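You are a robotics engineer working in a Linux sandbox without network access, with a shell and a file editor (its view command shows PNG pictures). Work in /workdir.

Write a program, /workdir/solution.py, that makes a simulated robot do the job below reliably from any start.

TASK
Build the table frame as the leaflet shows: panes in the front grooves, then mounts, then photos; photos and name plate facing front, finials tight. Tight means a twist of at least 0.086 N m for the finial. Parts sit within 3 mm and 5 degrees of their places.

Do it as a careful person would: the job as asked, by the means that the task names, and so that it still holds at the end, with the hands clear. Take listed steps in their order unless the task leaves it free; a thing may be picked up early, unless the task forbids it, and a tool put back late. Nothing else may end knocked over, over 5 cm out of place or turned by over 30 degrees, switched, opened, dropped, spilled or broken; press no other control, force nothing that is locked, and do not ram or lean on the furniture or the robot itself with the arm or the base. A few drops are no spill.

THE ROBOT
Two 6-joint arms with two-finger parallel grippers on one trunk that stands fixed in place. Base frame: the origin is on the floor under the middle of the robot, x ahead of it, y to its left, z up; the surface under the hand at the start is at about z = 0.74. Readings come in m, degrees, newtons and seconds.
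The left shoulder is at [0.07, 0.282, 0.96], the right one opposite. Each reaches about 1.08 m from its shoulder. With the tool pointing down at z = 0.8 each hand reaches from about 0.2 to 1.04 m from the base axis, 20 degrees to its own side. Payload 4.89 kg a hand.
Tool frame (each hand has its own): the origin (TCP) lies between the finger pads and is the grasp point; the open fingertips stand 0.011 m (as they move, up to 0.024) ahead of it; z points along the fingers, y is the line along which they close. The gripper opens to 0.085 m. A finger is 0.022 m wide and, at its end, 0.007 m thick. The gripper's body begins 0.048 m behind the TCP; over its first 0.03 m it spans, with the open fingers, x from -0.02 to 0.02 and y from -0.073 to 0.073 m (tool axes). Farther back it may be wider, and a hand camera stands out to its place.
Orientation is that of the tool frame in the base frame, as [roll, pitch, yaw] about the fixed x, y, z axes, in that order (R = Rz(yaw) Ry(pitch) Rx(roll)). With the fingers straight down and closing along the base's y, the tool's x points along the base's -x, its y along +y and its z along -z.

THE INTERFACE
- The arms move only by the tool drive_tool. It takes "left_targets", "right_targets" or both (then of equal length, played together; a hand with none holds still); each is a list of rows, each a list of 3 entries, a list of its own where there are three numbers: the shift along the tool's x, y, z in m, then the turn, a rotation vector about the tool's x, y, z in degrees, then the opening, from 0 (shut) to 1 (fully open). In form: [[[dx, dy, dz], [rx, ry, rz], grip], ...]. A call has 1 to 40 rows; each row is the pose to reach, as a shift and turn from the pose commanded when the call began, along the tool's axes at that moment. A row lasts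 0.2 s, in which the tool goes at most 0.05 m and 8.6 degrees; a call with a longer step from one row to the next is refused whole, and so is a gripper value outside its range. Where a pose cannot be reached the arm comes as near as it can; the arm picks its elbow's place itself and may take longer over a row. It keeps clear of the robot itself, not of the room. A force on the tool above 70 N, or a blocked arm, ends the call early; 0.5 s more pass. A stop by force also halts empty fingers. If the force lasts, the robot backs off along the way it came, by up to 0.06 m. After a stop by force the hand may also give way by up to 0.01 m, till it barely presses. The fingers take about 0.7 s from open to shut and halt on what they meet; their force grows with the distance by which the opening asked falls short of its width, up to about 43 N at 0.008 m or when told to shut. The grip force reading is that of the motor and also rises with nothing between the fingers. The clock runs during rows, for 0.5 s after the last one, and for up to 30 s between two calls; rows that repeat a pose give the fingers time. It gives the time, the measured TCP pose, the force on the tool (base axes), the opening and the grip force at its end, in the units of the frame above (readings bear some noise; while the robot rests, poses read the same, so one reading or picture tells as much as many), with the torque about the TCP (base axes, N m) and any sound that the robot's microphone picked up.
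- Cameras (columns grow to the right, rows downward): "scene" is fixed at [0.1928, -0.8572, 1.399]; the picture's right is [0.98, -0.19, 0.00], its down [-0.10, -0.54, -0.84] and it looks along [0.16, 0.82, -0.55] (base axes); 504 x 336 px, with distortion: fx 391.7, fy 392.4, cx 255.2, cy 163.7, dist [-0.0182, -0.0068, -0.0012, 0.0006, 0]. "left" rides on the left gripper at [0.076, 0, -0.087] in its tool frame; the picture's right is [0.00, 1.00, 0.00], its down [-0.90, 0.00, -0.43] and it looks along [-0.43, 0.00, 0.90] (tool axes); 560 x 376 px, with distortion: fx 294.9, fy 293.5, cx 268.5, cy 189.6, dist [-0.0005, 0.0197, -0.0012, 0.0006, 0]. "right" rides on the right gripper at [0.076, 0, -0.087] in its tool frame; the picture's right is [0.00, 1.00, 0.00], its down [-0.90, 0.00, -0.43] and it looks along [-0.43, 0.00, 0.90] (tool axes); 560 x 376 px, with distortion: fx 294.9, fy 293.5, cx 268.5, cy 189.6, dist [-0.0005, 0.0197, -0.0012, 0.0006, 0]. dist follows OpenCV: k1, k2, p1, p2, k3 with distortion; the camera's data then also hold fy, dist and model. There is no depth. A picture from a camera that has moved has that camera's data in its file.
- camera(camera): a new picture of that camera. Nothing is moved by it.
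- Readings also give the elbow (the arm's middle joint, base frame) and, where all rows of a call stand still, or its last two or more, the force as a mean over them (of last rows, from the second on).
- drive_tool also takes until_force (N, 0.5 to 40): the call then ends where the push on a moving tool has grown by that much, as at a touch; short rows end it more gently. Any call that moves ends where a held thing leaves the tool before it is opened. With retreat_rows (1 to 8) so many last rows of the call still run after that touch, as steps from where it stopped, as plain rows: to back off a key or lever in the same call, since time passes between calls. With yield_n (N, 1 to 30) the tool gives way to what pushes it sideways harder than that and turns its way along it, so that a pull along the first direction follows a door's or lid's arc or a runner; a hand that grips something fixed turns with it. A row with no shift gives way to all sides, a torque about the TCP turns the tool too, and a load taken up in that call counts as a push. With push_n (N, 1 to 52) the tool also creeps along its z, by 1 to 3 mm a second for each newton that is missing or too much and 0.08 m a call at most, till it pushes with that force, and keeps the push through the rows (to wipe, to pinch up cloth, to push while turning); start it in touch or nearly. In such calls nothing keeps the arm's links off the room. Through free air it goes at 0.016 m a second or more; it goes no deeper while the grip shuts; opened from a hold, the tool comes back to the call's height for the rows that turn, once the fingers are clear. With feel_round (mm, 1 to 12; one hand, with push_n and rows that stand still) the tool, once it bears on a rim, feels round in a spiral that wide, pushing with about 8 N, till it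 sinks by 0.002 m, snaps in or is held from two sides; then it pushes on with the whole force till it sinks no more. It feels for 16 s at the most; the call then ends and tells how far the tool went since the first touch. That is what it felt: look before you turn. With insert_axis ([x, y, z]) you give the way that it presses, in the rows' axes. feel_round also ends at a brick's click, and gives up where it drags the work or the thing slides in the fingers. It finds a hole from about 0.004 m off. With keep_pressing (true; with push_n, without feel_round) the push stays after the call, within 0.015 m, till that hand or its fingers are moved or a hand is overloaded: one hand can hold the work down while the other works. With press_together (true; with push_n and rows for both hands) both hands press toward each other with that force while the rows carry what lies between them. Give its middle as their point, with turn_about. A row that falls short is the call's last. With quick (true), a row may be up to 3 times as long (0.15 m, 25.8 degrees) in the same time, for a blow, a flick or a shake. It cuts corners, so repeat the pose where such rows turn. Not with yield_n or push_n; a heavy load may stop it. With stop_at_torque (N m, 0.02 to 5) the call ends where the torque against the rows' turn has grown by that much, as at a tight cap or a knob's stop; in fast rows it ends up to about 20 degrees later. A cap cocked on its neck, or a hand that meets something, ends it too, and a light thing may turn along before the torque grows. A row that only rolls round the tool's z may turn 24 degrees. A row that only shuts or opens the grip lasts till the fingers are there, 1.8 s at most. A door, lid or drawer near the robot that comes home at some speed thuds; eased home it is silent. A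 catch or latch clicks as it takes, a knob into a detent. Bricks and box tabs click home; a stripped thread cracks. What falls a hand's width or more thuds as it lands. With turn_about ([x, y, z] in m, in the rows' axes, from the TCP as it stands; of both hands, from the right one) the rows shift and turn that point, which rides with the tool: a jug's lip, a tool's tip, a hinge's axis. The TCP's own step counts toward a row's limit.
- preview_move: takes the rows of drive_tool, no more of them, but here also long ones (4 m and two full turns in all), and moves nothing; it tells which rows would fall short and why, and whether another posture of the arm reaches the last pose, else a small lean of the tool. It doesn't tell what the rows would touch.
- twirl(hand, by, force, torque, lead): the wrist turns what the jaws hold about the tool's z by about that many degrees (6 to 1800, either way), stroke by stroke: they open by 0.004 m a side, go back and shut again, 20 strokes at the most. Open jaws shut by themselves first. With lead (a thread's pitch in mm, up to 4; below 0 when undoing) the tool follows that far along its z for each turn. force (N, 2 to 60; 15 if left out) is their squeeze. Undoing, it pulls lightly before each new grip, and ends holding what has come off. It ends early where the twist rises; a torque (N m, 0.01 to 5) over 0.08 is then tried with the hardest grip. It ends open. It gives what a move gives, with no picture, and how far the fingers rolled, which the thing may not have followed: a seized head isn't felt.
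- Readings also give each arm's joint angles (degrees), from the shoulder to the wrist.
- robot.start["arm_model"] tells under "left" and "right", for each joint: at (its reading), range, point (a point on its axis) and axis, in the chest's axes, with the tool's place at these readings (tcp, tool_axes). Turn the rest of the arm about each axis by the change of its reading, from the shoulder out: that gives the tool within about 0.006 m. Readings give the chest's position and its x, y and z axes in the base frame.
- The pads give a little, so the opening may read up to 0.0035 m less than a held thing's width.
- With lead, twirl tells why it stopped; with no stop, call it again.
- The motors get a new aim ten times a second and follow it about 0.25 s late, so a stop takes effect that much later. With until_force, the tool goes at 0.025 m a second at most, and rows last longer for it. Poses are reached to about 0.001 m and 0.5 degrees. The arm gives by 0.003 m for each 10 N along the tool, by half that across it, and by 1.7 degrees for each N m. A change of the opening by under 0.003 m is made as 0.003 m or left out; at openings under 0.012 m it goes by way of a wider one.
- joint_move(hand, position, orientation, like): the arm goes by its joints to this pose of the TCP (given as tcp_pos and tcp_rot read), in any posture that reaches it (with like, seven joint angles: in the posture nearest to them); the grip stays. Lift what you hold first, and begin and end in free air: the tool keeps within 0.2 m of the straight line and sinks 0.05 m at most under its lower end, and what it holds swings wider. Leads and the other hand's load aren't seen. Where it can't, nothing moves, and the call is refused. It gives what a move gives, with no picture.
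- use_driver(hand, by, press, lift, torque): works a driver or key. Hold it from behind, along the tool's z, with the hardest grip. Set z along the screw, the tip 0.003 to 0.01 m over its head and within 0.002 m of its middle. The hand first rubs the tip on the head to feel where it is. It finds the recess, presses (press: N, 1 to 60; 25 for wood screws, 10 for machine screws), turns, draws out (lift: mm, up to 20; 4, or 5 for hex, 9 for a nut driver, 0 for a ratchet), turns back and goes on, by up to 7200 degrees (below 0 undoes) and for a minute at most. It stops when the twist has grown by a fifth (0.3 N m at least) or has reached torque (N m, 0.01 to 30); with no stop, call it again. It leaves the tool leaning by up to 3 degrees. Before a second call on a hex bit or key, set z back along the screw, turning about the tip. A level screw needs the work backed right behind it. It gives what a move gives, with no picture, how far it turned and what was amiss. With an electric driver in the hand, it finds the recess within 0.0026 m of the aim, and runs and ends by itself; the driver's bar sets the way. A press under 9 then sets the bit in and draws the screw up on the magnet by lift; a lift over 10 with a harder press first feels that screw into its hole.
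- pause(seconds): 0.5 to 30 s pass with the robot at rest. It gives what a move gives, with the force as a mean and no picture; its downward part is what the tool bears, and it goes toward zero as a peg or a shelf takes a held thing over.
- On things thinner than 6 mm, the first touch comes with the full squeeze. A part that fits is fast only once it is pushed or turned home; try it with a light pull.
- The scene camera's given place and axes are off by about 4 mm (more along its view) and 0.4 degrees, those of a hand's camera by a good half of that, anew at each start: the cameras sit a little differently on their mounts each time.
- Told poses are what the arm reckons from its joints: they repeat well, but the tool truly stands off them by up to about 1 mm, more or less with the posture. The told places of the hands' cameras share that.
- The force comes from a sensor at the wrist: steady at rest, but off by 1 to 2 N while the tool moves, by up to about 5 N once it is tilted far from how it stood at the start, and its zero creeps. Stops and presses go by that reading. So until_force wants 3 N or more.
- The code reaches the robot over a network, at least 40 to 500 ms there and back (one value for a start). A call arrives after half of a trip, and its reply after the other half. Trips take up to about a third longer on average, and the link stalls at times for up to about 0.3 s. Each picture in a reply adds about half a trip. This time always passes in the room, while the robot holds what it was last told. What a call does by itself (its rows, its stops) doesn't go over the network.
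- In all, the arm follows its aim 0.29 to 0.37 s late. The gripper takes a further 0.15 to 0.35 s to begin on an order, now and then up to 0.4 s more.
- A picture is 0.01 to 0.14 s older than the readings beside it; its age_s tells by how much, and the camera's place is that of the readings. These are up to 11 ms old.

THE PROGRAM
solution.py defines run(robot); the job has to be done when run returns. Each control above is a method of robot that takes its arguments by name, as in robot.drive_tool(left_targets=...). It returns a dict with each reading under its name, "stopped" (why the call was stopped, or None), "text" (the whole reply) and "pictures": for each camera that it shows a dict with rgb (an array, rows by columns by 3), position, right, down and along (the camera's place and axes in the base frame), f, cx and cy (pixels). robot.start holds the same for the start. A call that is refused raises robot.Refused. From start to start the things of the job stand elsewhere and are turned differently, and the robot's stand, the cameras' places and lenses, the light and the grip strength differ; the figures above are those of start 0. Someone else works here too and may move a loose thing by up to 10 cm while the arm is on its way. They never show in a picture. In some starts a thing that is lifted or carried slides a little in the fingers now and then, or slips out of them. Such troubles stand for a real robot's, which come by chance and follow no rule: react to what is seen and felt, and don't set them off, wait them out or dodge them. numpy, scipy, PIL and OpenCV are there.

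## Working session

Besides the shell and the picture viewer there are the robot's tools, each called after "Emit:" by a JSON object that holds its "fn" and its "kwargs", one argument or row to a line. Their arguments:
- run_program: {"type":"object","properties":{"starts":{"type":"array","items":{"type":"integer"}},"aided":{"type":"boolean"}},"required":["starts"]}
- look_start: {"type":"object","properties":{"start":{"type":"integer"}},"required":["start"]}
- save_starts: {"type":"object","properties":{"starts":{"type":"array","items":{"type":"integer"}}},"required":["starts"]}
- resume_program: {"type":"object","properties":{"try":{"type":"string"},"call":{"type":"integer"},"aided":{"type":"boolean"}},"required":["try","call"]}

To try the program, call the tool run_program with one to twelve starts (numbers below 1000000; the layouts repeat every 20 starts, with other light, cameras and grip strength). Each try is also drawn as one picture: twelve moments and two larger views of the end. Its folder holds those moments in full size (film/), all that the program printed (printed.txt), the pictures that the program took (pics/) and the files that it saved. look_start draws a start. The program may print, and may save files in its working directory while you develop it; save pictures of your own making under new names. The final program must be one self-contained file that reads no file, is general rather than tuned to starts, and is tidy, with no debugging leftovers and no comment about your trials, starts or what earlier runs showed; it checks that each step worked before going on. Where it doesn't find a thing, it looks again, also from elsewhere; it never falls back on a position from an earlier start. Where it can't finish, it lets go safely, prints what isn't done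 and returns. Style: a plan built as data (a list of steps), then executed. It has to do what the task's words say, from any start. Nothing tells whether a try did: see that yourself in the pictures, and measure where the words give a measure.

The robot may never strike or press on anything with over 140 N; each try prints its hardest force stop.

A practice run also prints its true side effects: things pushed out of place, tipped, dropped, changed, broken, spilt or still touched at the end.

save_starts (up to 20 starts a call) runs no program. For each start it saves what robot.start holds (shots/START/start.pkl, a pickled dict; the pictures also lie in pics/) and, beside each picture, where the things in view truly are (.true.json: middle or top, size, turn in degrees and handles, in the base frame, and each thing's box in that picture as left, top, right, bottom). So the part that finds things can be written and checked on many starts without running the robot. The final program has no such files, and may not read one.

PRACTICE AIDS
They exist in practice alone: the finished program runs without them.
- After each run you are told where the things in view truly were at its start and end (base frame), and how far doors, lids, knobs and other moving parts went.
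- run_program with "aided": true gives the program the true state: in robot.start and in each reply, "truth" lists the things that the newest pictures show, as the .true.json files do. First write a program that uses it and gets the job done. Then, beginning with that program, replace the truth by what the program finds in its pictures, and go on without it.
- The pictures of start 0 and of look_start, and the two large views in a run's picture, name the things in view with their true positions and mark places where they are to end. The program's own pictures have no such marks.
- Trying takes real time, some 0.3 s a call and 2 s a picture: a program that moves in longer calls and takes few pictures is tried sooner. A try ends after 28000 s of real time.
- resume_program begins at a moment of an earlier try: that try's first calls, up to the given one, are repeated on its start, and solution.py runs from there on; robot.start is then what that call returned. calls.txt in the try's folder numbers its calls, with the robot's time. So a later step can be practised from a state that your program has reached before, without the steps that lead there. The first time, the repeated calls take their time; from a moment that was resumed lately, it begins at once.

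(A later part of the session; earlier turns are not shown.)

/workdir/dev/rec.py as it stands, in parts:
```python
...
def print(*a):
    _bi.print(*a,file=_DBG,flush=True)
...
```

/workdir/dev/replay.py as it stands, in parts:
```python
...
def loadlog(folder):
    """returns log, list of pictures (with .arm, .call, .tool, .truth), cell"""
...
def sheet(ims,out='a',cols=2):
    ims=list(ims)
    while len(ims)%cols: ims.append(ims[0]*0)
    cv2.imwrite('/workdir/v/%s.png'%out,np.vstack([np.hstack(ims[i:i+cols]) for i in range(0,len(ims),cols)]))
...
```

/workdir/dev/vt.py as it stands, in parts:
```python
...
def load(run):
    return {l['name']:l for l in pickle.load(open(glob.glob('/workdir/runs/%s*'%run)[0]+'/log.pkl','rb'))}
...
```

```bash
cd /workdir && cat src/d_find.py src/e_cell.py
```

```text
# ---------------------------------------------------------------- finding things

def level_grid(x_range, y_range, z, spacing):
    xs, ys = (np.arange(low, high, spacing * MM) for low, high in (x_range, y_range))
    return np.stack(np.broadcast_arrays(xs[:, None], ys[None, :], z), axis=-1)


def tint(colours, first, second):
    """By what share of the brightness one colour channel (0 red, 1 green, 2 blue) exceeds another."""
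    return (colours[..., first] - colours[..., second]) / (colours.sum(axis=-1) + 10)


def find_board(pictures, width, length, z, others=()):
    """The pose at which a dark red board of this size (mm), with its top near z, stands out best."""
    spacing, rim = 2, 12
    points = level_grid((0.1, 0.9), (-0.6, 0.6), z, spacing)
    total, views = np.zeros(points.shape[:2], np.float32), np.zeros(points.shape[:2], np.float32)
    for picture in pictures:
        seen = picture.sees(points.reshape(-1, 3), others).reshape(views.shape)
        total += seen * np.clip(tint(picture.colours(points), 0, 1), 0, 0.1)
        views += seen
    red = np.where(views > 0, total / np.maximum(views, 1), 0.05).astype(np.float32)
    reach = round((length / 2 + 2 * rim) / spacing)
    offsets = np.stack(np.mgrid[-reach:reach + 1, -reach:reach + 1], axis=-1) * spacing
    best = (-1, None)
    for yaw in np.arange(-45, 45.1, 1.5):
        beyond = (np.abs(offsets @ turn(EZ, yaw)[:2, :2]) - (width / 2, length / 2)).max(axis=-1)
        inside, ring = beyond < 0, (beyond > 0) & (beyond < rim)
        score = cv2.filter2D(red, -1, (inside / inside.sum() - ring / ring.sum()).astype(np.float32))
        if score.max() > best[0]:
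            best = score.max(), Pose(points[np.unravel_index(score.argmax(), score.shape)], turn(EZ, yaw))
    return best[1] if best[0] > 0.03 else None


def calibrate(bodies, pictures):
    """Fit the camera mounts to the open fingers in the pictures and to the bodies, seen from several sides."""
    free = {body: spread([3, 3, 3 if body.name == "base" else 0.7], [0.001, 0.001, 1]) for body in bodies}
    for picture in pictures:
        picture.slack.pose = Pose()
        free.update({picture.mount: spread(3, 0.4), picture.slack: spread(0.4, 0.04)})
    views, fingers = [], []
    for i, picture in enumerate({picture.mount: picture for picture in pictures}.values()):
        aside = Pose((0, 10 * i, 10))
        view, pads = copy.copy(picture), Body("pads", open_pads_shape(), aside)
        view.told, view.screens, view.slack = aside @ CAMERA, [], Body("slack", None, Pose())
        search(pads, [view], grid(x=(6, 0.5), y=(6, 0.5), z=(7, 1)))
        view.mount.pose = view.mount.pose.shifted(CAMERA.R.T @ (aside.p - pads.pose.p))
        pads.pose, free[pads] = aside, spread(0.15, [0.001, 0.001, 0.3])
        views.append(view)
        fingers.append(pads)
    search(bodies[0], pictures, grid(x=(6, 1.5), y=(6, 1.5), z=(9, 3), yaw=(1, 0.5)), blur=1.5)
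    reaches = (3.5, 2.5, 1.8, 1.2, 0.9, 0.8) if len(bodies) == 1 else (1.2, 0.9, 0.8)
    return fit(pictures + views, bodies + fingers, free, reaches=reaches)[bodies[0]]


def scan(shape, pictures, spots, R, blur=1.6):
    """For each of the spots, how clearly the shape's edges show if it stands there."""
    total, views = np.zeros(spots.shape[:-1]), np.zeros(spots.shape[:-1])
    points, tangents = shape.points @ R.T, shape.tangents @ R.T
    for picture in pictures:
        middle = spots + points.mean(axis=0)
        seen = picture.sees(middle.reshape(-1, 3)).reshape(views.shape)
        if not seen.any():
            continue
        world = spots[seen][:, None] + points
        pixels = picture.project(world)
        normals = unit(picture.project(world + MM * tangents) - pixels)[..., ::-1] * (1, -1)
        total[seen] += picture.edge_strength(pixels, normals, blur).sum(axis=1)
        views[seen] += picture.inside(pixels, 1).sum(axis=1)
    return total / (views + len(points) / 2)


def peaks(score, spots, apart, least):
    """The spots of the local maxima above least, best first; apart is their least distance in cells."""
    found = (score == ndimage.maximum_filter(score, 2 * np.array(apart) + 1)) & (score > least)
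    return spots[found][np.argsort(-score[found])]


def refine(body, pictures, others=(), reach=4, yaw=6):
    """Settle an upright thing on its edges nearby. Returns the share of them that was found."""
    search(body, pictures, grid(x=(reach, 1), y=(reach, 1), yaw=(yaw, yaw / 4)), others, blur=1.3)
    search(body, pictures, grid(x=(2, 0.4), y=(1.5, 0.75), yaw=(0.4 * yaw, yaw / 10)), others, blur=0.8)
    return fit(pictures, [body], {body: spread([2, 2, 0.2], [0.01, 0.01, 2])}, others, reaches=(1.2, 0.9, 0.8))[body]


def colour_at(pictures, body, points):
    """The median colour of these points of a body (mm, its own axes) over all views of them."""
    world = body.pose(np.array(points, float) * MM)
    seen = np.vstack([picture.colours(world)[picture.sees(world, [body])] for picture in pictures])
    return np.median(seen, axis=0) if len(seen) else np.ones(3)


def is_brass(colours):
    return (tint(colours, 1, 2) > 0.17) & (tint(colours, 0, 1) < 0.17)


def sheet_kind(pictures, sheet):
    """Which sheet this is, by its top edge and by what its front shows; a mount shows nothing of its own."""
    across = (-30, -24, -18, -12, 12, 18, 24, 30)
    edge, sky, ground = (colour_at(pictures, sheet, [(x, y, z) for y in across for z in heights])
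                         for x, heights in ((0, [SHEET_HEIGHT]), (-1.5, [118, 122]), (-1.5, [25, 40, 55])))
    tests = {"boat photo": tint(sky, 2, 0) > 0.15,
             "sunset photo": tint(sky, 0, 1) > 0.17,
             "pane": tint(edge, 1, 0) > 0.04,
             "hill photo": min(tint(ground, 1, 0), tint(ground, 1, 2)) > 0.075}
    return next((kind for kind, passed in tests.items() if passed), "mount")


def find_sheets(pictures, spots, R):
    found = []
    score = scan(outline_shape(1.4, SHEET_WIDTH / 2, 25, SHEET_HEIGHT), pictures, spots, R)
    for spot in peaks(score, spots, (8, 20), 0.3)[:12]:
        sheet = Body("sheet", photo_shape(), Pose(spot, R))
        refine(sheet, pictures)
        sheet = Part(sheet_kind(pictures, sheet), sheet.pose)
        found.append((refine(sheet, pictures, reach=2, yaw=3), sheet))
    return [(share, sheet) for share, sheet in found if share > (0.52 if sheet.name == "mount" else 0.4)]


def find_posts(pictures, spots, R):
    found = []
    score = scan(outline_shape(POST_DEPTH / 2, 10, 35, TENON + POST_HEIGHT), pictures, spots, R)
    for spot in peaks(score, spots, (8, 8), 0.3)[:6]:
        post = Body("post", post_shape(True), Pose(spot + mm(0, 0, TENON), R))
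        refine(post, pictures)
        post.shape = Shape()
        if not is_brass(colour_at(pictures, post, [(0, 0, POST_HEIGHT + z) for z in (6, 10, 14)])):
            continue
        right, web, left = (colour_at(pictures, post, [(x * GROOVE_PITCH, y, POST_HEIGHT) for x in (-1, 1)]).sum()
                            for y in (-7.5, 0, 7.5))
        kind = "double post" if max(left, right) < 0.72 * web else "end post"
        facing = turn(EZ, 180 if kind == "end post" and left < right else 0)
        post = Part(kind, post.pose @ Pose(R=facing))
        found.append((refine(post, pictures), post))
    return found


def find_rail(pictures, level, others):
    pose = find_board(pictures, RAIL_WIDTH, RAIL_LENGTH, level + RAIL_HEIGHT * MM, others)
    if pose is None:
        return []
    rail = Part("rail", pose.shifted(mm(0, 0, -RAIL_HEIGHT)))
    search(rail, pictures, grid(x=(4, 1), y=(14, 1), yaw=(1.5, 0.5)), others, blur=1.5)
    share = refine(rail, pictures, others, yaw=2)
    return [(share, rail)] if share > 0.5 else []


def find_plate(pictures, spots, R):
    found = []
    score = scan(outline_shape(1, PLATE_WIDTH / 2, 15, PLATE_HEIGHT), pictures, spots, R, blur=1.2)
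    for spot in peaks(score, spots, (8, 14), 0.2)[:8]:
        plate = Part("name plate", Pose(spot, R))
        share = refine(plate, pictures)
        face = [(x, y, PLATE_HEIGHT - 4) for x in (-1, 1) for y in range(-30, 31, 6)]
        if share > 0.5 and tint(colour_at(pictures, plate, face), 1, 2) > 0.11:
            found.append((share, plate))
    return found


def settle_finial(pictures, spot):
    """A finial on the level of this spot: standing, or lying in whichever direction fits best."""
    poses = [Pose(spot + mm(0, 0, FINIAL_WAIST))]
    poses += [Pose(spot + mm(0, 0, FINIAL_WIDTH / 2), turn(EZ, yaw) @ turn(EY, 90)) for yaw in range(0, 360, 20)]
    tried = []
    for pose in poses:
        finial = Part("finial", pose)
        shifts = grid(x=(7, 1), y=(7, 1))
        shifts[:, :3] = shifts[:, :3] @ pose.R
        tried.append((search(finial, pictures, shifts), finial))
    settled = []
    for finial in [tried[0][1], max(tried[1:], key=lambda pair: pair[0])[1]]:
        lying = finial.pose.tilt > 45
        freedom = spread([0.3, 2, 2], [10, 0.01, 0.01]) if lying else spread([2, 2, 0.3], 0.01)
        settled.append((fit(pictures, [finial], {finial: freedom}, reaches=(2, 1.5, 1.2, 0.9, 0.8))[finial], finial))
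    return max(settled, key=lambda pair: pair[0])


def find_finials(pictures, spots, others=()):
    brass, views = np.zeros(spots.shape[:-1]), np.zeros(spots.shape[:-1])
    middles = spots + mm(0, 0, 13)
    for picture in pictures:
        seen = picture.sees(middles.reshape(-1, 3), others).reshape(views.shape)
        brass += seen * is_brass(picture.colours(middles))
        views += seen
    score = ndimage.gaussian_filter(brass / np.maximum(views, 1), 2)
    found = [settle_finial(pictures, spot) for spot in peaks(score, spots, (5, 5), 0.55)[:8]]
    return distinct([(share, finial) for share, finial in found if share > 0.6])


def distinct(found):
    """Of finds at the same place, the best."""
    kept = []
    for share, part in sorted(found, key=lambda pair: -pair[0]):
        if all(np.linalg.norm(part.pose.p - other.pose.p) > 15 * MM for _, other in kept):
            kept.append((share, part))
    return kept


# ---------------------------------------------------------------- the bench

LOOKOUTS = [(0.40, 0.08), (0.30, 0.25), (0.52, 0.25)]
BASE_VIEWS = [(-60, 30, 280, 0, -10), (0, 130, 280, -90, 0), (-160, 120, 280, -35, 15)]
SIDE_VIEWS = [(-230, 250, 320, 10, 5), (-230, 400, 320, -10, 5), (-100, 420, 320, -20, 0),
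              (10, 350, 320, 0, -5), (-100, 250, 320, 20, 0)]
FRONT_VIEWS = [(-130, 250, 280, -90, -5), (-230, 170, 270, -30, -5), (-190, 50, 280, 0, -20)]
ROUND_VIEWS = [(0, 0, 0, -22), (-130, -100, 20, -8), (-130, 100, -30, -8), (10, 150, -90, -5), (90, 60, -90, -18),
               (70, -90, -70, -28)]
CLEAR = POST_HEIGHT + RAIL_HEIGHT + FINIAL_HEIGHT + 15


class Cell:
    """The robot, the base of the frame, the parts that are still loose and those that are built in."""

    def __init__(self, robot):
        self.robot, self.readings = robot, robot.start
        self.arms = {1: Arm(self, "left"), -1: Arm(self, "right")}
        self.base = None
        self.loose, self.fallen, self.built = [], [], {}

    def at(self, x=0.0, y=0.0, z=0.0, yaw=0.0):
        """A pose given in millimetres and degrees from the middle of the base's top."""
        return self.base.pose @ Pose(mm(x, y, z), turn(EZ, yaw))

    def hand_at(self, x, y, z, yaw=0.0, lean=0.0):
        return self.at(x, y, z) @ Pose(R=pointing(yaw, lean))

    def offset(self, pose):
        """Where a pose is from the middle of the base's top, in millimetres."""
        return self.base.pose.inverse()(pose.p) / MM

    def level(self, z):
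        return self.base.pose.p[2] + z * MM

    def arm_for(self, pose):
        return self.arms[1 if self.offset(pose)[1] > 0 else -1]

    @property
    def frame(self):
        return [self.base, *self.built.values()]

    def obstacles(self, but=None):
        return np.vstack([body.pose(body.shape.points) for body in self.frame + self.loose if body is not but])

    def mat(self, x_range, y_range, spacing):
        """A grid of spots on the mat, in millimetres from the base."""
        return self.base.pose(level_grid(mm(*x_range), mm(*sorted(y_range)), -BASE_HEIGHT * MM, spacing))

    def view(self, arm, x, y, z, yaw, lean):
        """A picture from this place of the camera, given as for the left arm and mirrored for the right."""
        hand = self.hand_at(x, y * arm.side, z, yaw * arm.side, lean)
        arm.go(hand.shifted(-hand.R @ CAMERA.p))
        return arm.look()

    def park(self, arm):
        home = self.hand_at(-40, 400 * arm.side, 340, -45 * arm.side)
        if np.linalg.norm(arm.tool.p - home.p) > 5 * MM:
            arm.go(home)

    def tour(self, views):
        """The pictures of each arm from these views."""
        pictures = {}
        for side, arm in self.arms.items():
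            self.park(arm.other)
            arm.opening = FULL_OPENING
            pictures[side] = [self.view(arm, *view) for view in views]
        return pictures

    def views_about(self, pose):
        """Pictures from all round a place."""
        arm = self.arm_for(pose)
        self.park(arm.other)
        arm.opening = FULL_OPENING
        x, y, _ = self.offset(pose)
        x, y = np.clip(x, -100, 60), y * arm.side
        return [self.view(arm, x + dx, y + dy, 345, yaw, lean) for dx, dy, yaw, lean in ROUND_VIEWS]

    def find_base(self):
        for arm in self.arms.values():
            arm.go(Pose((0.42, 0.38 * arm.side, 1.12), pointing()))
        for (x, y), arm in itertools.product(LOOKOUTS, self.arms.values()):
            home, R = arm.aim, pointing(0, -20)
            arm.go(Pose((x, y * arm.side, 1.24) - R @ CAMERA.p, R))
            pose = find_board([arm.look()], 80, 360, 0.78)
            arm.go(home)
            if pose:
                self.base = Body("base", base_shape(), pose)
                return
        raise Trouble("the base of the frame is nowhere to be seen")

    def side_parts(self, pictures):
        found = []
        for side in pictures:
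            spots = self.mat((-200, 150), (170 * side, 470 * side), 2.5)
            for finder in (find_posts, find_sheets):
                found += finder(pictures[side], spots, self.base.pose.R)
        return found

    def front_parts(self, pictures):
        pictures = pictures[1] + pictures[-1]
        found = find_finials(pictures, self.mat((-280, -50), (-330, 330), 2), self.frame)
        if ("rail", 0) not in self.built:
            found += find_rail(pictures, self.level(-BASE_HEIGHT), self.frame)
        return found + find_plate(pictures, self.mat((-270, -50), (-120, 120), 2), self.base.pose.R)

    def note(self, found):
        """Take what was found in place of what was known of these kinds."""
        kinds = {part.name for _, part in found}
        self.loose = [part for part in self.loose if part.name not in kinds] + [part for _, part in found]
        print("  found", [(p.name[:6], round(s, 2), *np.round(self.offset(p.pose)[:2]).astype(int).tolist(), int(p.pose.tilt)) for s, p in found])  #D

    def survey(self):
        """Find the base, fit the cameras to it, and find the parts that stand on either side of it."""
        self.find_base()
        pictures = self.tour(BASE_VIEWS + SIDE_VIEWS)
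        if calibrate([self.base], pictures[1] + pictures[-1]) < 0.6:
            raise Trouble("what looked like the base does not have its shape")
        self.note(self.side_parts({side: pictures[side][len(BASE_VIEWS):] for side in pictures}))
        calibrate([self.base] + self.loose, pictures[1] + pictures[-1])

    def nearest(self, kind, pose):
        """The loose part of this kind nearest to a pose. If none is known, it is looked for."""
        in_front = kind in ("rail", "finial", "name plate")
        finder, views = (self.front_parts, FRONT_VIEWS) if in_front else (self.side_parts, SIDE_VIEWS)
        for views in (None, views, FRONT_VIEWS + SIDE_VIEWS):
            if views:
                self.note(finder(self.tour(views)))
            parts = [part for part in self.loose if part.name == kind]
            if parts:
                return min(parts, key=lambda part: np.linalg.norm(part.pose.p - pose.p))
        raise Trouble(f"no {kind} is to be seen")
```

```bash
cd /workdir && cat src/f_build.py src/y_plan.py; for f in mk.sh rec.py e6.py drop.py e8.py replay.py; do echo "#### $f"; cat dev/$f; done
```

```text
# ---------------------------------------------------------------- handling parts

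Fitting = namedtuple("Fitting", "above entry span play")
Fitting.__doc__ = """How a part goes in (mm): it is watched at the height above and engages at the height entry;
it does so up to span either side of its middle, and has to be steady within play along x and y."""
NUDGES = [(0, 0), (0, 0), (0.5, 0), (-0.5, 0), (0, 0.8), (0, -0.8), (1, 0), (-1, 0), (0, 0), (0, 0)]


def inspect(cell, arm, part):
    """Look at a loose part closely from two sides, since it may have been moved."""
    cell.park(arm.other)
    arm.opening = FULL_OPENING
    x, y, _ = cell.offset(part.pose)
    top = cell.offset(Pose(part.pose(part.shape.points).max(axis=0)))[2]
    pictures = []
    for back, yaw in ((30, -45), (0, -90)):
        hand = cell.hand_at(min(x - back, -110) if top < 20 else x - back, y, top + 75, yaw * arm.side)
        arm.go(hand, None if pictures else cell.level(CLEAR + 30))
        pictures.append(arm.look())
    before = part.pose  #D
    if part.name == "finial":
        share, seen = settle_finial(pictures, cell.at(x, y, -BASE_HEIGHT).p)
        part.pose = seen.pose
    else:
        share = refine(part, pictures, cell.frame, yaw=2 if part.name == "rail" else 6)
    print("  inspect", part.name, round(share, 2), cell.offset(part.pose), st(before.step_to(part.pose)))  #D
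    if share < 0.45:
        cell.loose.remove(part)
        raise Trouble(f"the {part.name} is no longer where it was")


def roomiest(cell, part, hands, opening, enough):
    """The first of these poses of the hand that leaves enough room (mm), else the one that leaves most."""
    points = cell.obstacles(but=part)
    rooms = [min(enough, *(room_for_hand(hand @ Pose(mm(0, 0, -back)), opening, points) for back in (0, 25, 50)))
             for hand in hands]
    print("  room", int(np.argmax(rooms)), max(rooms))  #D
    return hands[int(np.argmax(rooms))]


def take(cell, arm, part, hand, opening, width):
    """Come down along the fingers to this pose of the hand and grip the part, which is so wide (mm)."""
    arm.opening = opening
    arm.go(hand @ Pose(mm(0, 0, -50)))
    if arm.move(hand, step=10, until_force=8):
        raise Trouble(f"the fingers met something on the way to the {part.name}")
    arm.grip(0)
    print("  take", part.name, round(arm.width, 1), st(hand.step_to(arm.tool)), arm.force, arm.reading("grip_force"))  #D
    if not max(width - 3.5, 0.8) < arm.width < width + 2.5:
        raise Trouble(f"the fingers did not get hold of the {part.name}")
    held = arm.tool.inverse() @ part.pose
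    across = held.R[:, np.abs(held.R[1]).argmax()]
    squared = Rotation.from_rotvec(np.cross(across * np.sign(across[1]), EY)).as_matrix() @ held.R
    middle = part.shape.points.mean(axis=0) * EZ
    arm.load, arm.held, arm.drift = part, Pose(held(middle) * (1, 0, 1), squared) @ Pose(-middle), Pose()
    arm.least_width = arm.width / 2
    cell.loose.remove(part)


def carry(cell, arm, pose):
    """Bring the load to this pose, passing over everything."""
    lowest = arm.load_pose(arm.load.shape.points)[:, 2].min()
    clear = 25 if arm.load.name == "name plate" else CLEAR
    arm.go(arm.hand_for(pose), arm.tool.p[2] + cell.level(clear) - lowest)


def both_views(cell, arm, viewpoint):
    """Pictures of both hands, set right by the edges of the frame."""
    pictures = [arm.look(), cell.view(arm.other, *viewpoint)]
    slacks = {picture.slack: spread(0.7, 0.08) for picture in pictures}
    fit(pictures, cell.frame, slacks, [arm.load] if arm.load else [], reaches=(2, 1.2, 0.9))
    return pictures


def viewpoint_for(cell, arm, pose):
    return -170, cell.offset(pose)[1] * arm.other.side + 150, 278, -40, 32


def watch(cell, arm, viewpoint):
    """Measure with both cameras how the load sits in the hand; it may have slid along the pads."""
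    part = arm.load
    part.pose = arm.load_pose
    pictures = both_views(cell, arm, viewpoint)
    arm.drift = pictures[0].drift
    part.pose = arm.load_pose
    own = np.abs(arm.held.R.T)
    freedom = np.concatenate([own @ mm(1, 0.3, 1), own @ (0.15, 0.4, 0.15) * DEG])
    slides = arm.held.own_steps(grid(x=(8, 1), z=(10, 1), pitch=(6, 0.5)))
    share = settle(part, pictures, freedom, cell.frame, [(grid(z=(12, 0.5)), 0.02), (slides, 0.08)])
    print("  watch", round(share, 2), st(arm.load_pose.step_to(part.pose)), round(arm.width, 1))  #D
    if share < 0.35:
        raise Trouble(f"the {part.name} cannot be made out in the hand")
    arm.held = (arm.drift @ arm.tool).inverse() @ part.pose


def steady(arm, goal, fitting):
    """Bring the load over the goal. The arm's steps are coarser than the play, so it tries till one fits."""
    target = arm.hand_for(goal)
    stopped = arm.move(target, step=4, until_force=4)
    for count in range(10):
        error = goal.step_to(arm.load_pose)
        skew = abs(error[5]) * fitting.span
        if stopped or (np.abs(error[:2]) / MM + (skew, 0) < fitting.play).all():
            break
        target = target.shifted(-0.7 * goal.R @ (error[:3] * (1, 1, 0)))
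        wiggle = turn(EZ, 1.5 * (-1) ** count * (skew > 0.6 * fitting.play[0]))
        arm.drive([target @ Pose(mm(0, 0, -6), wiggle)] * 2 + [target.shifted(mm(0, 0, 3)), target, target])
    print("  steady", count, bool(stopped), st(goal.step_to(arm.load_pose)))  #D
    return stopped


def feel_in(cell, arm, seat, fitting, viewpoint=None):
    """Lower the load from above its seat till it has engaged; where it misses, measure anew."""
    carry(cell, arm, seat @ Pose(mm(0, 0, fitting.above)))
    for nudge in NUDGES:
        watch(cell, arm, viewpoint or viewpoint_for(cell, arm, seat))
        arm.move(arm.hand_for(seat @ Pose(mm(*nudge, fitting.above))))
        stopped = (steady(arm, seat @ Pose(mm(*nudge, fitting.entry + 3)), fitting)
                   or arm.shift(z=-3 - min(7, fitting.entry - 2), step=1, until_force=4))
        print("  probe", nudge, bool(stopped), st(seat.step_to(arm.load_pose)), arm.force)  #D
        if not stopped:
            return
        arm.shift(z=fitting.above - height_over(arm, seat), step=5)
    raise Trouble(f"the {arm.load.name} does not go in")


def height_over(arm, seat):
    return seat.step_to(arm.load_pose)[2] / MM


def lower(arm, seat, height=0.0, force=None):
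    """Go on down to this height over the seat; with a force, till the load bears on its seat."""
    arm.shift(z=height + 2 * bool(force) - height_over(arm, seat), step=5, until_force=8)
    if force:
        arm.shift(z=-5 - force / 2, step=1, until_force=force)
    short = height_over(arm, seat) - height
    print("  lower", st(seat.step_to(arm.load_pose)), arm.force)  #D
    if short > 7:
        raise Trouble(f"the {arm.load.name} sticks {short:.0f} mm short of its place")


def release(arm, opening, rise=60):
    arm.grip(opening)
    arm.load = None
    arm.move(arm.aim @ Pose(mm(0, 0, -rise)), step=15)
    arm.grip(FULL_OPENING)


def confirm(cell, arm, part, seat, viewpoint=None):
    """See that the part sits at its seat, and note where exactly."""
    pictures = both_views(cell, arm, viewpoint or viewpoint_for(cell, arm, seat))
    part.pose = seat
    share = settle(part, pictures, spread(1, [0.5, 0.5, 1.5]), cell.frame, [(grid(z=(24, 0.5)), 0.05)])
    error = seat.step_to(part.pose)
    print("  confirm", part.name, round(share, 2), st(error), REC.n, cell.readings["clock"])  #D
    if share < 0.35 or np.linalg.norm(error[:3]) > 2.5 * MM or np.linalg.norm(error[3:]) > 4 * DEG:
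        raise Trouble(f"the {part.name} does not sit right")
    part.pose = seat.shifted(seat.R @ (error[:3] * (1, 1, 0)))


# ---------------------------------------------------------------- the steps

def set_post(cell, kind, place):
    facing = 180 if place == len(POST_Y) - 1 else 0
    seat = cell.at(0, POST_Y[place], 0, facing)
    post = cell.nearest(kind, seat)
    arm = cell.arm_for(post.pose)
    inspect(cell, arm, post)
    grasp = Pose(mm(0, 0, POST_HEIGHT - 8), pointing(-90 * arm.side - facing))
    take(cell, arm, post, post.pose @ grasp, 38, POST_DEPTH)
    arm.shift(z=40, step=10)
    feel_in(cell, arm, seat, Fitting(TENON + 12, TENON, 6, (0.45, 0.45)))
    lower(arm, seat, force=15)
    release(arm, 38)
    confirm(cell, arm, post, seat)
    return post


def post_tops(cell):
    posts = {place: part for (kind, place), part in cell.built.items() if kind.endswith("post")}
    return np.array([cell.offset(posts[place].pose @ Pose(mm(0, 0, POST_HEIGHT))) for place in sorted(posts)])


def slide_sheet(cell, kind, bay):
    """A sheet with a neighbour behind it is let go just above that one, and slides down the rest."""
    groove = {"pane": -1, "mount": 0}.get(kind, 1)
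    left, right = post_tops(cell)[bay:bay + 2]
    (x, y, _), (dx, dy, _) = (left + right) / 2, left - right
    seat = cell.at(x + groove * GROOVE_PITCH, y, 0, -np.arctan2(dx, dy) / DEG)
    sheet = cell.nearest(kind, seat)
    arm = cell.arm_for(sheet.pose)
    inspect(cell, arm, sheet)
    depth = 24 if groove == 1 else 17
    grasp = Pose(mm(0, 0, SHEET_HEIGHT + fingertip(3) - depth), pointing(-90 * arm.side))
    take(cell, arm, sheet, sheet.pose @ grasp, 20, 2.6)
    arm.shift(z=30, step=10)
    feel_in(cell, arm, seat, Fitting(POST_HEIGHT + STUD + 12, POST_HEIGHT, SHEET_WIDTH / 2, (0.45, 0.6)))
    if groove == 1:
        lower(arm, seat, force=5)
    else:
        lower(arm, seat, height=fingertip(3) - arm.held.p[2] / MM + SHEET_HEIGHT + 1.5)
    release(arm, 14)
    confirm(cell, arm, sheet, seat)
    return sheet


def lay_rail(cell, kind, place):
    """The rail lies close to the frame, so the hand leans away as far as it has to."""
    tops = post_tops(cell)
    slope, x = np.polyfit(tops[:, 1], tops[:, 0], 1)
    seat = cell.at(x, tops[:, 1].mean(), POST_HEIGHT, -np.arctan(slope) / DEG)
    rail = cell.nearest(kind, seat)
    arm = cell.arm_for(rail.pose)
    inspect(cell, arm, rail)
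    opening, upright = 36, Pose(mm(0, 0, fingertip(RAIL_WIDTH)), pointing(-90 * arm.side))
    hands = [rail.pose @ Pose(mm(0, y, 2 + 25 * np.sin(lean * DEG)), turn(EY, -lean)) @ upright
             for lean in (0, 4, 8, 12) for y in (0, 15, -15)]
    take(cell, arm, rail, roomiest(cell, rail, hands, opening, 5), opening, RAIL_WIDTH)
    arm.move(arm.aim @ Pose(mm(0, 0, -60)), step=10)
    viewpoint = (-190, 200, 290, -45, 35)
    feel_in(cell, arm, seat, Fitting(STUD + 12, STUD, POST_Y[0], (0.7, 0.5)), viewpoint)
    lower(arm, seat, force=10)
    release(arm, opening)
    confirm(cell, arm, rail, seat, viewpoint)
    return rail


def stand_up(cell, arm, finial):
    """Take a lying finial with the camera on the side of its ball, tip the hand back and set it down."""
    opening, reach = 34, fingertip(FINIAL_WIDTH)
    ball = cell.base.pose.R.T @ finial.pose.R[:, 2]
    middle = arm.azimuth(finial.pose.p)
    yaw = middle + np.clip(wrap(np.arctan2(-ball[1], -ball[0]) / DEG - middle), -162, 162)
    x, y, z = cell.offset(finial.pose)
    hands = [cell.hand_at(x, y, z, yaw, lean) @ Pose(mm(0, 0, 8.5 - 14 * np.sin(lean * DEG) - reach))
             for lean in (25, 15, 5)]
    take(cell, arm, finial, roomiest(cell, finial, hands, opening, 5), opening, FINIAL_WIDTH)
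    arm.shift(z=70, step=15)
    lean = max(np.arctan2(arm.held.R[0, 2], -arm.held.R[2, 2]) / DEG, 0)
    R = cell.base.pose.R @ pointing(90 * arm.side, -min(lean, 70))
    spots = [cell.at(x, y * arm.side, FINIAL_WAIST - BASE_HEIGHT) for y in (100, 70, 40, 10, -20, -50) for x in (-115, -105)]
    hand = roomiest(cell, finial, [Pose(spot.p - R @ arm.held.p, R) for spot in spots], opening, 12)
    print("  stand", lean, pp(arm.held), cell.offset(hand))  #D
    arm.go(Pose(hand.p + mm(0, 0, 110), R), cell.level(CLEAR + 40))
    arm.move(hand.shifted(mm(0, 0, 10)), step=15, until_force=6)
    arm.shift(z=-16, step=1, until_force=4)
    finial.pose = Pose(arm.load_pose.p)
    print("  stood", cell.offset(finial.pose), arm.force)  #D
    cell.loose.append(finial)
    arm.grip(opening)
    arm.load = None
    arm.move(arm.aim @ Pose(mm(0, 0, -35)), step=10)
    arm.shift(z=100)


def screw_finial(cell, kind, place):
    x, y, z = post_tops(cell)[place]
    seat = cell.at(x, y, z + RAIL_HEIGHT + FINIAL_WAIST)
    finial = cell.nearest(kind, seat)
    arm = cell.arm_for(finial.pose)
    inspect(cell, arm, finial)
    for _ in range(2):
        if finial.pose.tilt > 45:
            stand_up(cell, arm, finial)
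            inspect(cell, arm, finial)
    if finial.pose.tilt > 45:
        raise Trouble("the finial does not stay on its foot")
    opening, over = 34, mm(0, 0, 6 - FINIAL_WAIST + fingertip(FINIAL_WIDTH))
    hands = [Pose(finial.pose.p + over, pointing(-yaw * arm.side)) for yaw in (90, 70, 110, 45, 20, 0)]
    hand = roomiest(cell, finial, hands, opening, 6)
    finial.pose = Pose(finial.pose.p, hand.R @ pointing(-90 * arm.side).T)
    take(cell, arm, finial, hand, opening, FINIAL_WIDTH)
    arm.shift(z=40, step=10)
    thread = STUD - RAIL_HEIGHT
    fitting = Fitting(thread + 12, thread, 0, (0.5, 0.5))
    carry(cell, arm, seat @ Pose(mm(0, 0, fitting.above)))
    watch(cell, arm, viewpoint_for(cell, arm, seat))
    cell.park(arm.other)
    steady(arm, seat @ Pose(mm(0, 0, thread + 3)), fitting)
    globals()["VERBOSE"] = True  #D
    arm.shift(z=-12, step=1, until_force=4)
    print("  on stud", st(seat.step_to(arm.load_pose)))  #D
    for _ in range(4):
        reply = arm.call("twirl", hand=arm.name, by=900, lead=1.0, torque=0.12)
        arm.aim = arm.tool
        print("  twirl", st(seat.step_to(arm.load_pose)), reply["stopped"])  #D
        if reply["stopped"]:
            break
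    globals()["VERBOSE"] = False  #D
    release(arm, opening)
    confirm(cell, arm, finial, seat)
    return finial


def set_plate(cell, kind, place):
    """The slot is too close to the frame for fingers on the plate's faces, so they take its ends."""
    seat = cell.at(SLOT_X, 0, -SLOT_DEPTH)
    plate = cell.nearest(kind, seat)
    arm = cell.arm_for(plate.pose)
    inspect(cell, arm, plate)
    grasp = Pose(mm(0, 0, 16), pointing(0, 22)) @ Pose(mm(0, 0, -fingertip(PLATE_WIDTH)))
    globals()["VERBOSE"] = True  #D
    take(cell, arm, plate, plate.pose @ grasp, FULL_OPENING, PLATE_WIDTH)
    arm.shift(z=45, step=10)
    viewpoint = (-120, 270, 150, -70, 35)
    feel_in(cell, arm, seat, Fitting(SLOT_DEPTH + 12, SLOT_DEPTH, PLATE_WIDTH / 2, (0.5, 0.4)), viewpoint)
    lower(arm, seat, force=6)
    release(arm, FULL_OPENING)
    confirm(cell, arm, plate, seat, viewpoint)
    return plate


# ---------------------------------------------------------------- the plan

Step = namedtuple("Step", "action kind place")

PLAN = [
    Step(set_post, "double post", 2), Step(set_post, "end post", 3),
    Step(set_post, "double post", 1), Step(set_post, "end post", 0),
    Step(slide_sheet, "hill photo", 0), Step(slide_sheet, "boat photo", 1), Step(slide_sheet, "sunset photo", 2),
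    *(Step(slide_sheet, "mount", bay) for bay in range(3)),
    *(Step(slide_sheet, "pane", bay) for bay in range(3)),
    Step(lay_rail, "rail", 0),
    *(Step(screw_finial, "finial", place) for place in (1, 0, 2, 3)),
    Step(set_plate, "name plate", 0),
]
#### mk.sh
#!/bin/bash
cd /workdir; cat src/[a-y]_*.py dev/rec.py > solution.py
if [ -n "$2" ]; then python3 - "$2" "$3" >> solution.py <<'P'
import sys,pickle,glob
S=pickle.load(open(glob.glob('/workdir/runs/%s*'%sys.argv[1])[0]+'/states.pkl','rb'))
t,n,d=[s for s in S if str(s[0])==sys.argv[2]][0]
print('STATE=',repr(d)); print('TAG=',repr(t)); print('resume at call',n,file=sys.stderr)
P
else echo "STATE=None" >> solution.py; fi
cat dev/$1.py >> solution.py
#### rec.py


import pickle as _pk, time as _tm, base64 as _b64
class Rec:
    def __init__(s, r):
        global REC
        REC=s; s.r=r; s.start=r.start; s.Refused=r.Refused; s.log=[('start',{},s.strip(r.start))]; s.t0=_tm.time(); s.n=0; s.fits=[]; s.states=[]
    def strip(s,o):
        o=dict(o); o['pictures']={c:{k:v for k,v in p.items() if k!='rgb'} for c,p in o.get('pictures',{}).items()}; return o
    def __getattr__(s,name):
        f=getattr(s.r,name)
        def g(**kw):
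            o=f(**kw); s.n+=1
            s.log.append((name,kw,s.strip(o)))
            if name not in('camera','preview_move') and (VERBOSE or (o.get('stopped') and 'as much as was asked' not in o['text']) or 'sound' in o['text'] or 'heard' in o['text']):
                h=kw.get('hand') or ('left' if 'left_targets' in kw else 'right')
                extra=[l for l in o['text'].split('\n') if not l.startswith(('left','right','chest','clock','truth','done'))]
                print('     #%d %s %s t=%.0f'%(s.n,name[:5],h[0],o['clock']),np.round(np.array(o[h+'_tcp_pos'])*1000,1),o[h+'_tcp_rot'],'F',o[h+'_ft_force'],'T',o[h+'_ft_torque'],'w',o[h+'_gripper_width'],o[h+'_grip_force'],' | '.join(extra)[:400])
            return o
        return g
    def save(s): _pk.dump(s.log,open('log.pkl','wb')); _pk.dump(s.fits,open('fits.pkl','wb')); _pk.dump(s.states,open('states.pkl','wb'))
VERBOSE=False
import builtins as _bi
_DBG=open('dbg.txt','w')
def print(*a):
    _bi.print(*a,file=_DBG,flush=True)
np.set_printoptions(precision=2, suppress=True, linewidth=200)
np.set_printoptions(legacy='1.25') if np.__version__[0]=='2' else 0
def st(s): return np.concatenate([s[:3]*1000,s[3:]/DEG])
def pp(P): return np.concatenate([P.p*1000,rotvec(P.R)/DEG])
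_look=Arm.look
def _look2(self):
    p=_look(self); p.call=REC.n; return p
Arm.look=_look2
_fit=fit
def fit(pictures,bodies,free,*a,**k):
    r=_fit(pictures,bodies,free,*a,**k)
    REC.fits.append((REC.n,[(p.call,p.pose.p,p.pose.R) for p in pictures if p.told.p[2]<5],[(b.name,b.pose.p,b.pose.R,r[b]) for b in bodies if b.name!='pads']))
    return r
def _P(P): return (P.p.tolist(),P.R.tolist())
def snapshot(cell,tag):
    REC.states.append((tag,REC.n,dict(base=_P(cell.base.pose),loose=[(b.name,_P(b.pose)) for b in cell.loose],built={tuple(k):(b.name,_P(b.pose)) for k,b in cell.built.items()},
        arms={s:(_P(a.mount.pose),_P(a.aim),a.opening) for s,a in cell.arms.items()})))
def restore(cell,d):
    cell.base=Body('base',base_shape(),Pose(*d['base'])); cell.loose=[Part(n,Pose(*p)) for n,p in d['loose']]; cell.built={k:Part(n,Pose(*p)) for k,(n,p) in d['built'].items()}
    for s,(m,aim,o) in d['arms'].items(): a=cell.arms[s]; a.mount.pose=Pose(*m); a.aim=Pose(*aim); a.opening=o
#### e6.py
def run(robot):
    global VERBOSE
    r=Rec(robot); cell=Cell(r)
    try:
        if STATE: restore(cell,STATE)
        else: cell.survey(); snapshot(cell,'survey')
        for i,step in enumerate(PLAN):
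            if (step.kind,step.place) in cell.built: continue
            print(i,step.kind,step.place)
            cell.built[step.kind,step.place]=step.action(cell,step.kind,step.place); snapshot(cell,i)
    finally: r.save()
#### drop.py
_call=Arm.call
FUSE=[None]
def _call2(self,control,**kw):
    key=self.name+'_targets'
    if FUSE[0] is not None and self.load and self.opening==0 and key in kw:
        rows=kw[key]
        if FUSE[0]<len(rows):
            k=int(FUSE[0]); FUSE[0]=None
            rows=[r if i<k else [r[0],r[1],min(1,(self.width+7)/85)] for i,r in enumerate(rows[:k+4])]
            rows+=[rows[-1]]*2
            self.cell.readings=self.cell.robot.drive_tool(**{key:rows})
            print('  DROP',self.load.name,self.cell.offset(self.load_pose))
            self.aim=self.tool; part,self.load.pose,self.load=self.load,self.load_pose,None
            self.cell.fallen.append(part); raise Slipped('dropped')
        FUSE[0]-=len(rows)
    return _call(self,control,**kw)
Arm.call=_call2
#### e8.py
_call=Arm.call
FUSE=[None]
def _call2(self,control,**kw):
    key=self.name+'_targets'
    if FUSE[0] is not None and self.load and self.opening==0 and key in kw:
        rows=kw[key]
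        if FUSE[0]<len(rows):
            k=int(FUSE[0]); FUSE[0]=None
            rows=[r if i<k else [r[0],r[1],min(1,(self.width+7)/85)] for i,r in enumerate(rows[:k+4])]
            rows+=[rows[-1]]*2
            self.cell.readings=self.cell.robot.drive_tool(**{key:rows})
            print('  DROP',self.load.name,self.cell.offset(self.load_pose))
            self.aim=self.tool; part,self.load.pose,self.load=self.load,self.load_pose,None
            self.cell.fallen.append(part); raise Slipped('dropped')
        FUSE[0]-=len(rows)
    return _call(self,control,**kw)
Arm.call=_call2
def run(robot):
    r=Rec(robot); cell=Cell(r); rng=np.random.default_rng(int(robot.start['pictures']['left']['f']*100))
    mode=rng.random()
    posts=robot.start['pictures']['left']['f']
    try:
        cell.survey(); snapshot(cell,'survey')
        for i,step in enumerate(PLAN):
            if step.kind=='finial' and step.place in(0,3): continue
            if i>3 or MODE=='posts': FUSE[0]=rng.integers(2,24 if i<14 else 20)
            if MODE=='posts' and 3<i<13: continue
            if MODE=='posts' and i==13:
                for k in range(4): cell.built['double post',k]=Part('double post',cell.at(0,POST_Y[k]))
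            if MODE=='sheets' and i>12: break
            print(i,step.kind,step.place,FUSE)
            try: cell.built[step.kind,step.place]=step.action(cell,step.kind,step.place)
            except Trouble as e:
                print('  trouble',e); FUSE[0]=None
                for a in cell.arms.values():
                    a.load=None; a.opening=85
                    if a.tool.p[2]<1.0: a.aim=a.tool; a.opening=min(85,a.width+10); a.shift(z=(1.02-a.tool.p[2])*1000)
                if cell.fallen:
                    part=cell.fallen.pop(); n=r.n; ps=cell.views_about(part.pose); print('  VIEWS',repr(part.name),[p.call for p in ps])
            snapshot(cell,i)
    finally: r.save()
#### replay.py
import sys; sys.path.insert(0,'/workdir/dev')
import pickle,glob,os,time,json
for _f in sorted(glob.glob('/workdir/src/[a-y]_*.py')):
    exec(compile(open(_f).read(),_f,'exec'))
np.set_printoptions(precision=2, suppress=True, linewidth=170)
def st(s): return np.concatenate([s[:3]*1000,s[3:]/DEG])
def pp(P): return np.concatenate([P.p*1000,rotvec(P.R)/DEG])
class _C: pass
def loadlog(folder):
    """returns log, list of pictures (with .arm, .call, .tool, .truth), cell"""
    folder=glob.glob('/workdir/runs/%s'%folder)[0]
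    log=pickle.load(open(folder+'/log.pkl','rb'))
    files=[f for f in sorted(glob.glob(folder+'/pics/*.png'),key=lambda f:int(os.path.basename(f).split('_')[0])) if not os.path.basename(f).startswith('000')]
    files=files[len(files)-sum(l[0]=='camera' for l in log):]
    cell=_C(); cell.readings=log[0][2]; cell.robot=_C(); cell.arms={1:Arm(cell,'left'),-1:Arm(cell,'right')}
    pics=[]; k=0
    for i,(name,kw,o) in enumerate(log):
        if name=='camera':
            h=kw['camera']; f=files[k]; k+=1; assert h in f,(h,f)
            if h=='scene': continue
            data=dict(o['pictures'][h]); data['rgb']=cv2.imread(f)[:,:,::-1]
            cell.robot.camera=lambda camera: {**cell.readings,'pictures':{h:data}}
            arm=cell.arms[1 if h=='left' else -1]
            p=arm.look(); p.arm=arm; p.call=i; p.tool=arm.tool; p.other_tool=arm.other.tool; p.truth=o.get('truth'); p.file=f; pics.append(p)
        elif 'left_tcp_pos' in o: cell.readings=o
    return log,pics,cell
def draw(p,bodies,z=2,others=(),crop=None):
    im=cv2.resize(p.rgb[:,:,::-1].astype(np.uint8),None,fx=z,fy=z,interpolation=cv2.INTER_CUBIC)
    for b in bodies:
        pts,n=p.edge_samples(b,[*bodies,*others])
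        if not len(pts): continue
        uv=p.project(b.pose(pts)); off,s_=p.nearest_edges(uv,n,0.8)
        for (u,v),o,s in zip((uv+.5)*z-.5,off,s_):
            cv2.circle(im,(int(round(u*8)),int(round(v*8))),8,(0,255,0) if abs(o)<0.9 and s>0.5 else (0,0,255),-1,cv2.LINE_AA,3)
    if crop is not None: im=im[int(crop[1]*z):int(crop[3]*z),int(crop[0]*z):int(crop[2]*z)]
    return im
def around(p,point,bodies=(),r=40,z=5,others=()):
    u,v=np.rint(p.project(np.array(point))).astype(int); u=np.clip(u,r,p.size[0]-r); v=np.clip(v,r,p.size[1]-r)
    return draw(p,list(bodies),z,others,(u-r,v-r,u+r,v+r))
def sheet(ims,out='a',cols=2):
    ims=list(ims)
    while len(ims)%cols: ims.append(ims[0]*0)
    cv2.imwrite('/workdir/v/%s.png'%out,np.vstack([np.hstack(ims[i:i+cols]) for i in range(0,len(ims),cols)]))
def dimfit(make,d0,items,others=()):
    d0=np.array(d0,float); A=np.eye(len(d0))*0.01; b=np.zeros(len(d0)); s0=make(d0)
    Js=[(make(d0+1e-6*e).points-s0.points)/1e-6 for e in np.eye(len(d0))]
    for p,pose in items:
        W=pose(s0.points); seen=p.sees(W,[Body('',s0,pose),*others])
        uv=p.project(W); al=p.project(pose(s0.points+MM*s0.tangents))-uv; seen&=np.linalg.norm(al,axis=1)>.15
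        if not seen.any(): continue
        n=unit(al[seen])[:,::-1]*(1,-1); off,s=p.nearest_edges(uv[seen],n,1.5)
        J=np.array([((p.project(pose(s0.points+0.01*j))-uv)[seen]*n).sum(1)/0.01 for j in Js]).T
        w=s/(1+(off/0.8)**2)**2; A+=J.T@(J*w[:,None]); b+=J.T@(w*off)
    return d0+np.linalg.solve(A,b)
```

```bash
cd /workdir && python3 - <<'E'
import pickle,numpy as np
np.set_printoptions(precision=3,suppress=True,linewidth=150)
s=pickle.load(open('shots/0/start.pkl','rb'))
for h in('left','right'):
    m=s['arm_model'][h]
    for k in m: print(h,k); print(np.array(m[k]))
print([k for k in s])
E
ls runs; nproc; free -g
```

```text
left at
[ -4.03  13.62   0.    93.44 107.14  89.95  -4.06]
left range
[[-170.  170.]
 [ -95.  112.]
 [   0.    0.]
 [   2.  164.]
 [ -66.  273.]
 [-170.  170.]
 [-175.  175.]]
left point
[[0.06  0.42  0.   ]
 [0.07  0.282 0.   ]
 [0.07  0.282 0.   ]
 [0.16  0.42  0.413]
 [0.534 0.446 0.298]
 [0.543 0.32  0.298]
 [0.643 0.327 0.198]]
left axis
[[ 0.     0.    -1.   ]
 [-0.07   0.998  0.   ]
 [ 0.     0.     0.   ]
 [-0.07   0.998  0.   ]
 [ 0.07  -0.998  0.   ]
 [ 0.998  0.07   0.001]
 [-0.001  0.001  1.   ]]
left slides
[False False False False False False False]
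left tcp
[0.643 0.327 0.056]
left tool_axes
[[-1.     0.    -0.001]
 [ 0.     1.    -0.001]
 [ 0.001 -0.001 -1.   ]]
right at
[  8.19  21.54   0.    83.26 104.76  89.94   8.32]
right range
[[-170.  170.]
 [ -95.  112.]
 [   0.    0.]
 [   2.  164.]
 [ -66.  273.]
 [-170.  170.]
 [-175.  175.]]
right point
[[ 0.06  -0.42   0.   ]
 [ 0.04  -0.283  0.   ]
 [ 0.04  -0.283  0.   ]
 [ 0.213 -0.391  0.395]
 [ 0.589 -0.337  0.295]
 [ 0.571 -0.211  0.295]
 [ 0.669 -0.197  0.195]]
right axis
[[ 0.     0.     1.   ]
 [-0.142  0.99   0.   ]
 [ 0.     0.     0.   ]
 [-0.142  0.99   0.   ]
 [ 0.142 -0.99   0.   ]
 [-0.99  -0.142  0.001]
 [-0.001  0.001 -1.   ]]
right slides
[False False False False False False False]
right tcp
[ 0.669 -0.197  0.053]
right tool_axes
[[-1.     0.002  0.001]
 [ 0.002  1.     0.001]
 [-0.001  0.001 -1.   ]]
['stopped', 'text', 'clock', 'left_tcp_pos', 'left_tcp_rot', 'left_ft_force', 'left_ft_torque', 'left_gripper_width', 'left_grip_force', 'left_joint angles', 'left_elbow', 'right_tcp_pos', 'right_tcp_rot', 'right_ft_force', 'right_ft_torque', 'right_gripper_width', 'right_grip_force', 'right_joint angles', 'right_elbow', 'chest position', 'chest axes', 'pictures', 'arm_model']
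002_start0
003_start0
004_start0
005_start0
005_start11
005_start2
005_start4
006_start0
007_start0
008_start0
008_start1
008_start11
008_start4
009_start4
010_start4
011_start0
011_start4
011_start5
011_start7
011_start9
012_start2
012_start3
012_start6
012_start8
2
               total        used        free      shared  buff/cache   available
Mem:               3           0           3           0           0           3
Swap:              0           0           0
```

View /workdir/start0/pics/000_scene.png

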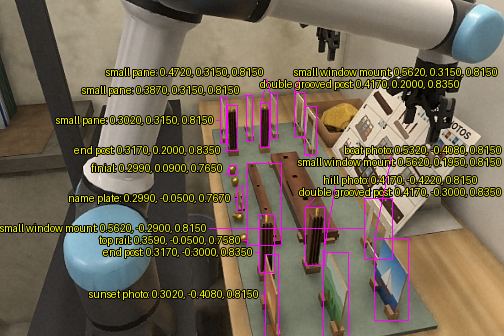

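```bash
cd /workdir && cat > dev/t18.py <<'E'
from replay import *
log,pics,cell=loadlog('011_start7')
print([(p.call,p.arm.name[0]) for p in pics[:24]])
sheet([pics[i].rgb[:,:,::-1].astype(np.uint8) for i in (1,3,4,6,12,14)],cols=2)
import collections
for s in range(20):
    T={}
    for f in glob.glob('/workdir/shots/%d/pics/*.true.json'%s):
        d=json.load(open(f)); d=d if isinstance(d,list) else d.get('things',d)
        for t in d: T[t['name']]=t
    if s==0: print(T.keys()); print(list(T.values())[0])
E
cd dev && python3 t18.py; ls ../shots/0 ../shots/0/pics; cat ../runs/011_start7/printed.txt | head; ls ../runs/011_start7
```

```text
[(4, 'l'), (8, 'l'), (10, 'l'), (12, 'l'), (14, 'l'), (16, 'l'), (18, 'l'), (20, 'l'), (22, 'l'), (25, 'r'), (27, 'r'), (29, 'r'), (31, 'r'), (33, 'r'), (35, 'r'), (37, 'r'), (39, 'r'), (41, 'r'), (43, 'r'), (49, 'r'), (51, 'l'), (62, 'r'), (64, 'l'), (67, 'r')]
dict_keys(['end post', 'double grooved post', 'small pane', 'small window mount', 'hill photo', 'boat photo', 'sunset photo', 'top rail', 'name plate', 'finial'])
{'name': 'end post', 'centre': [0.317, -0.3, 0.835], 'size': [0.02, 0.023, 0.166], 'yaw': -90.0, 'tilt': 0, 'foot_top_z': [0.752, 0.918]}
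../shots/0:
pics
start.pkl

../shots/0/pics:
000_left.json
000_left.png
000_left.true.json
000_right.json
000_right.png
000_right.true.json
000_scene.json
000_scene.png
000_scene.true.json
calls.txt
dbg.txt
film
film.png
fits.pkl
log.pkl
pics
printed.txt
solution.py
states.pkl
```

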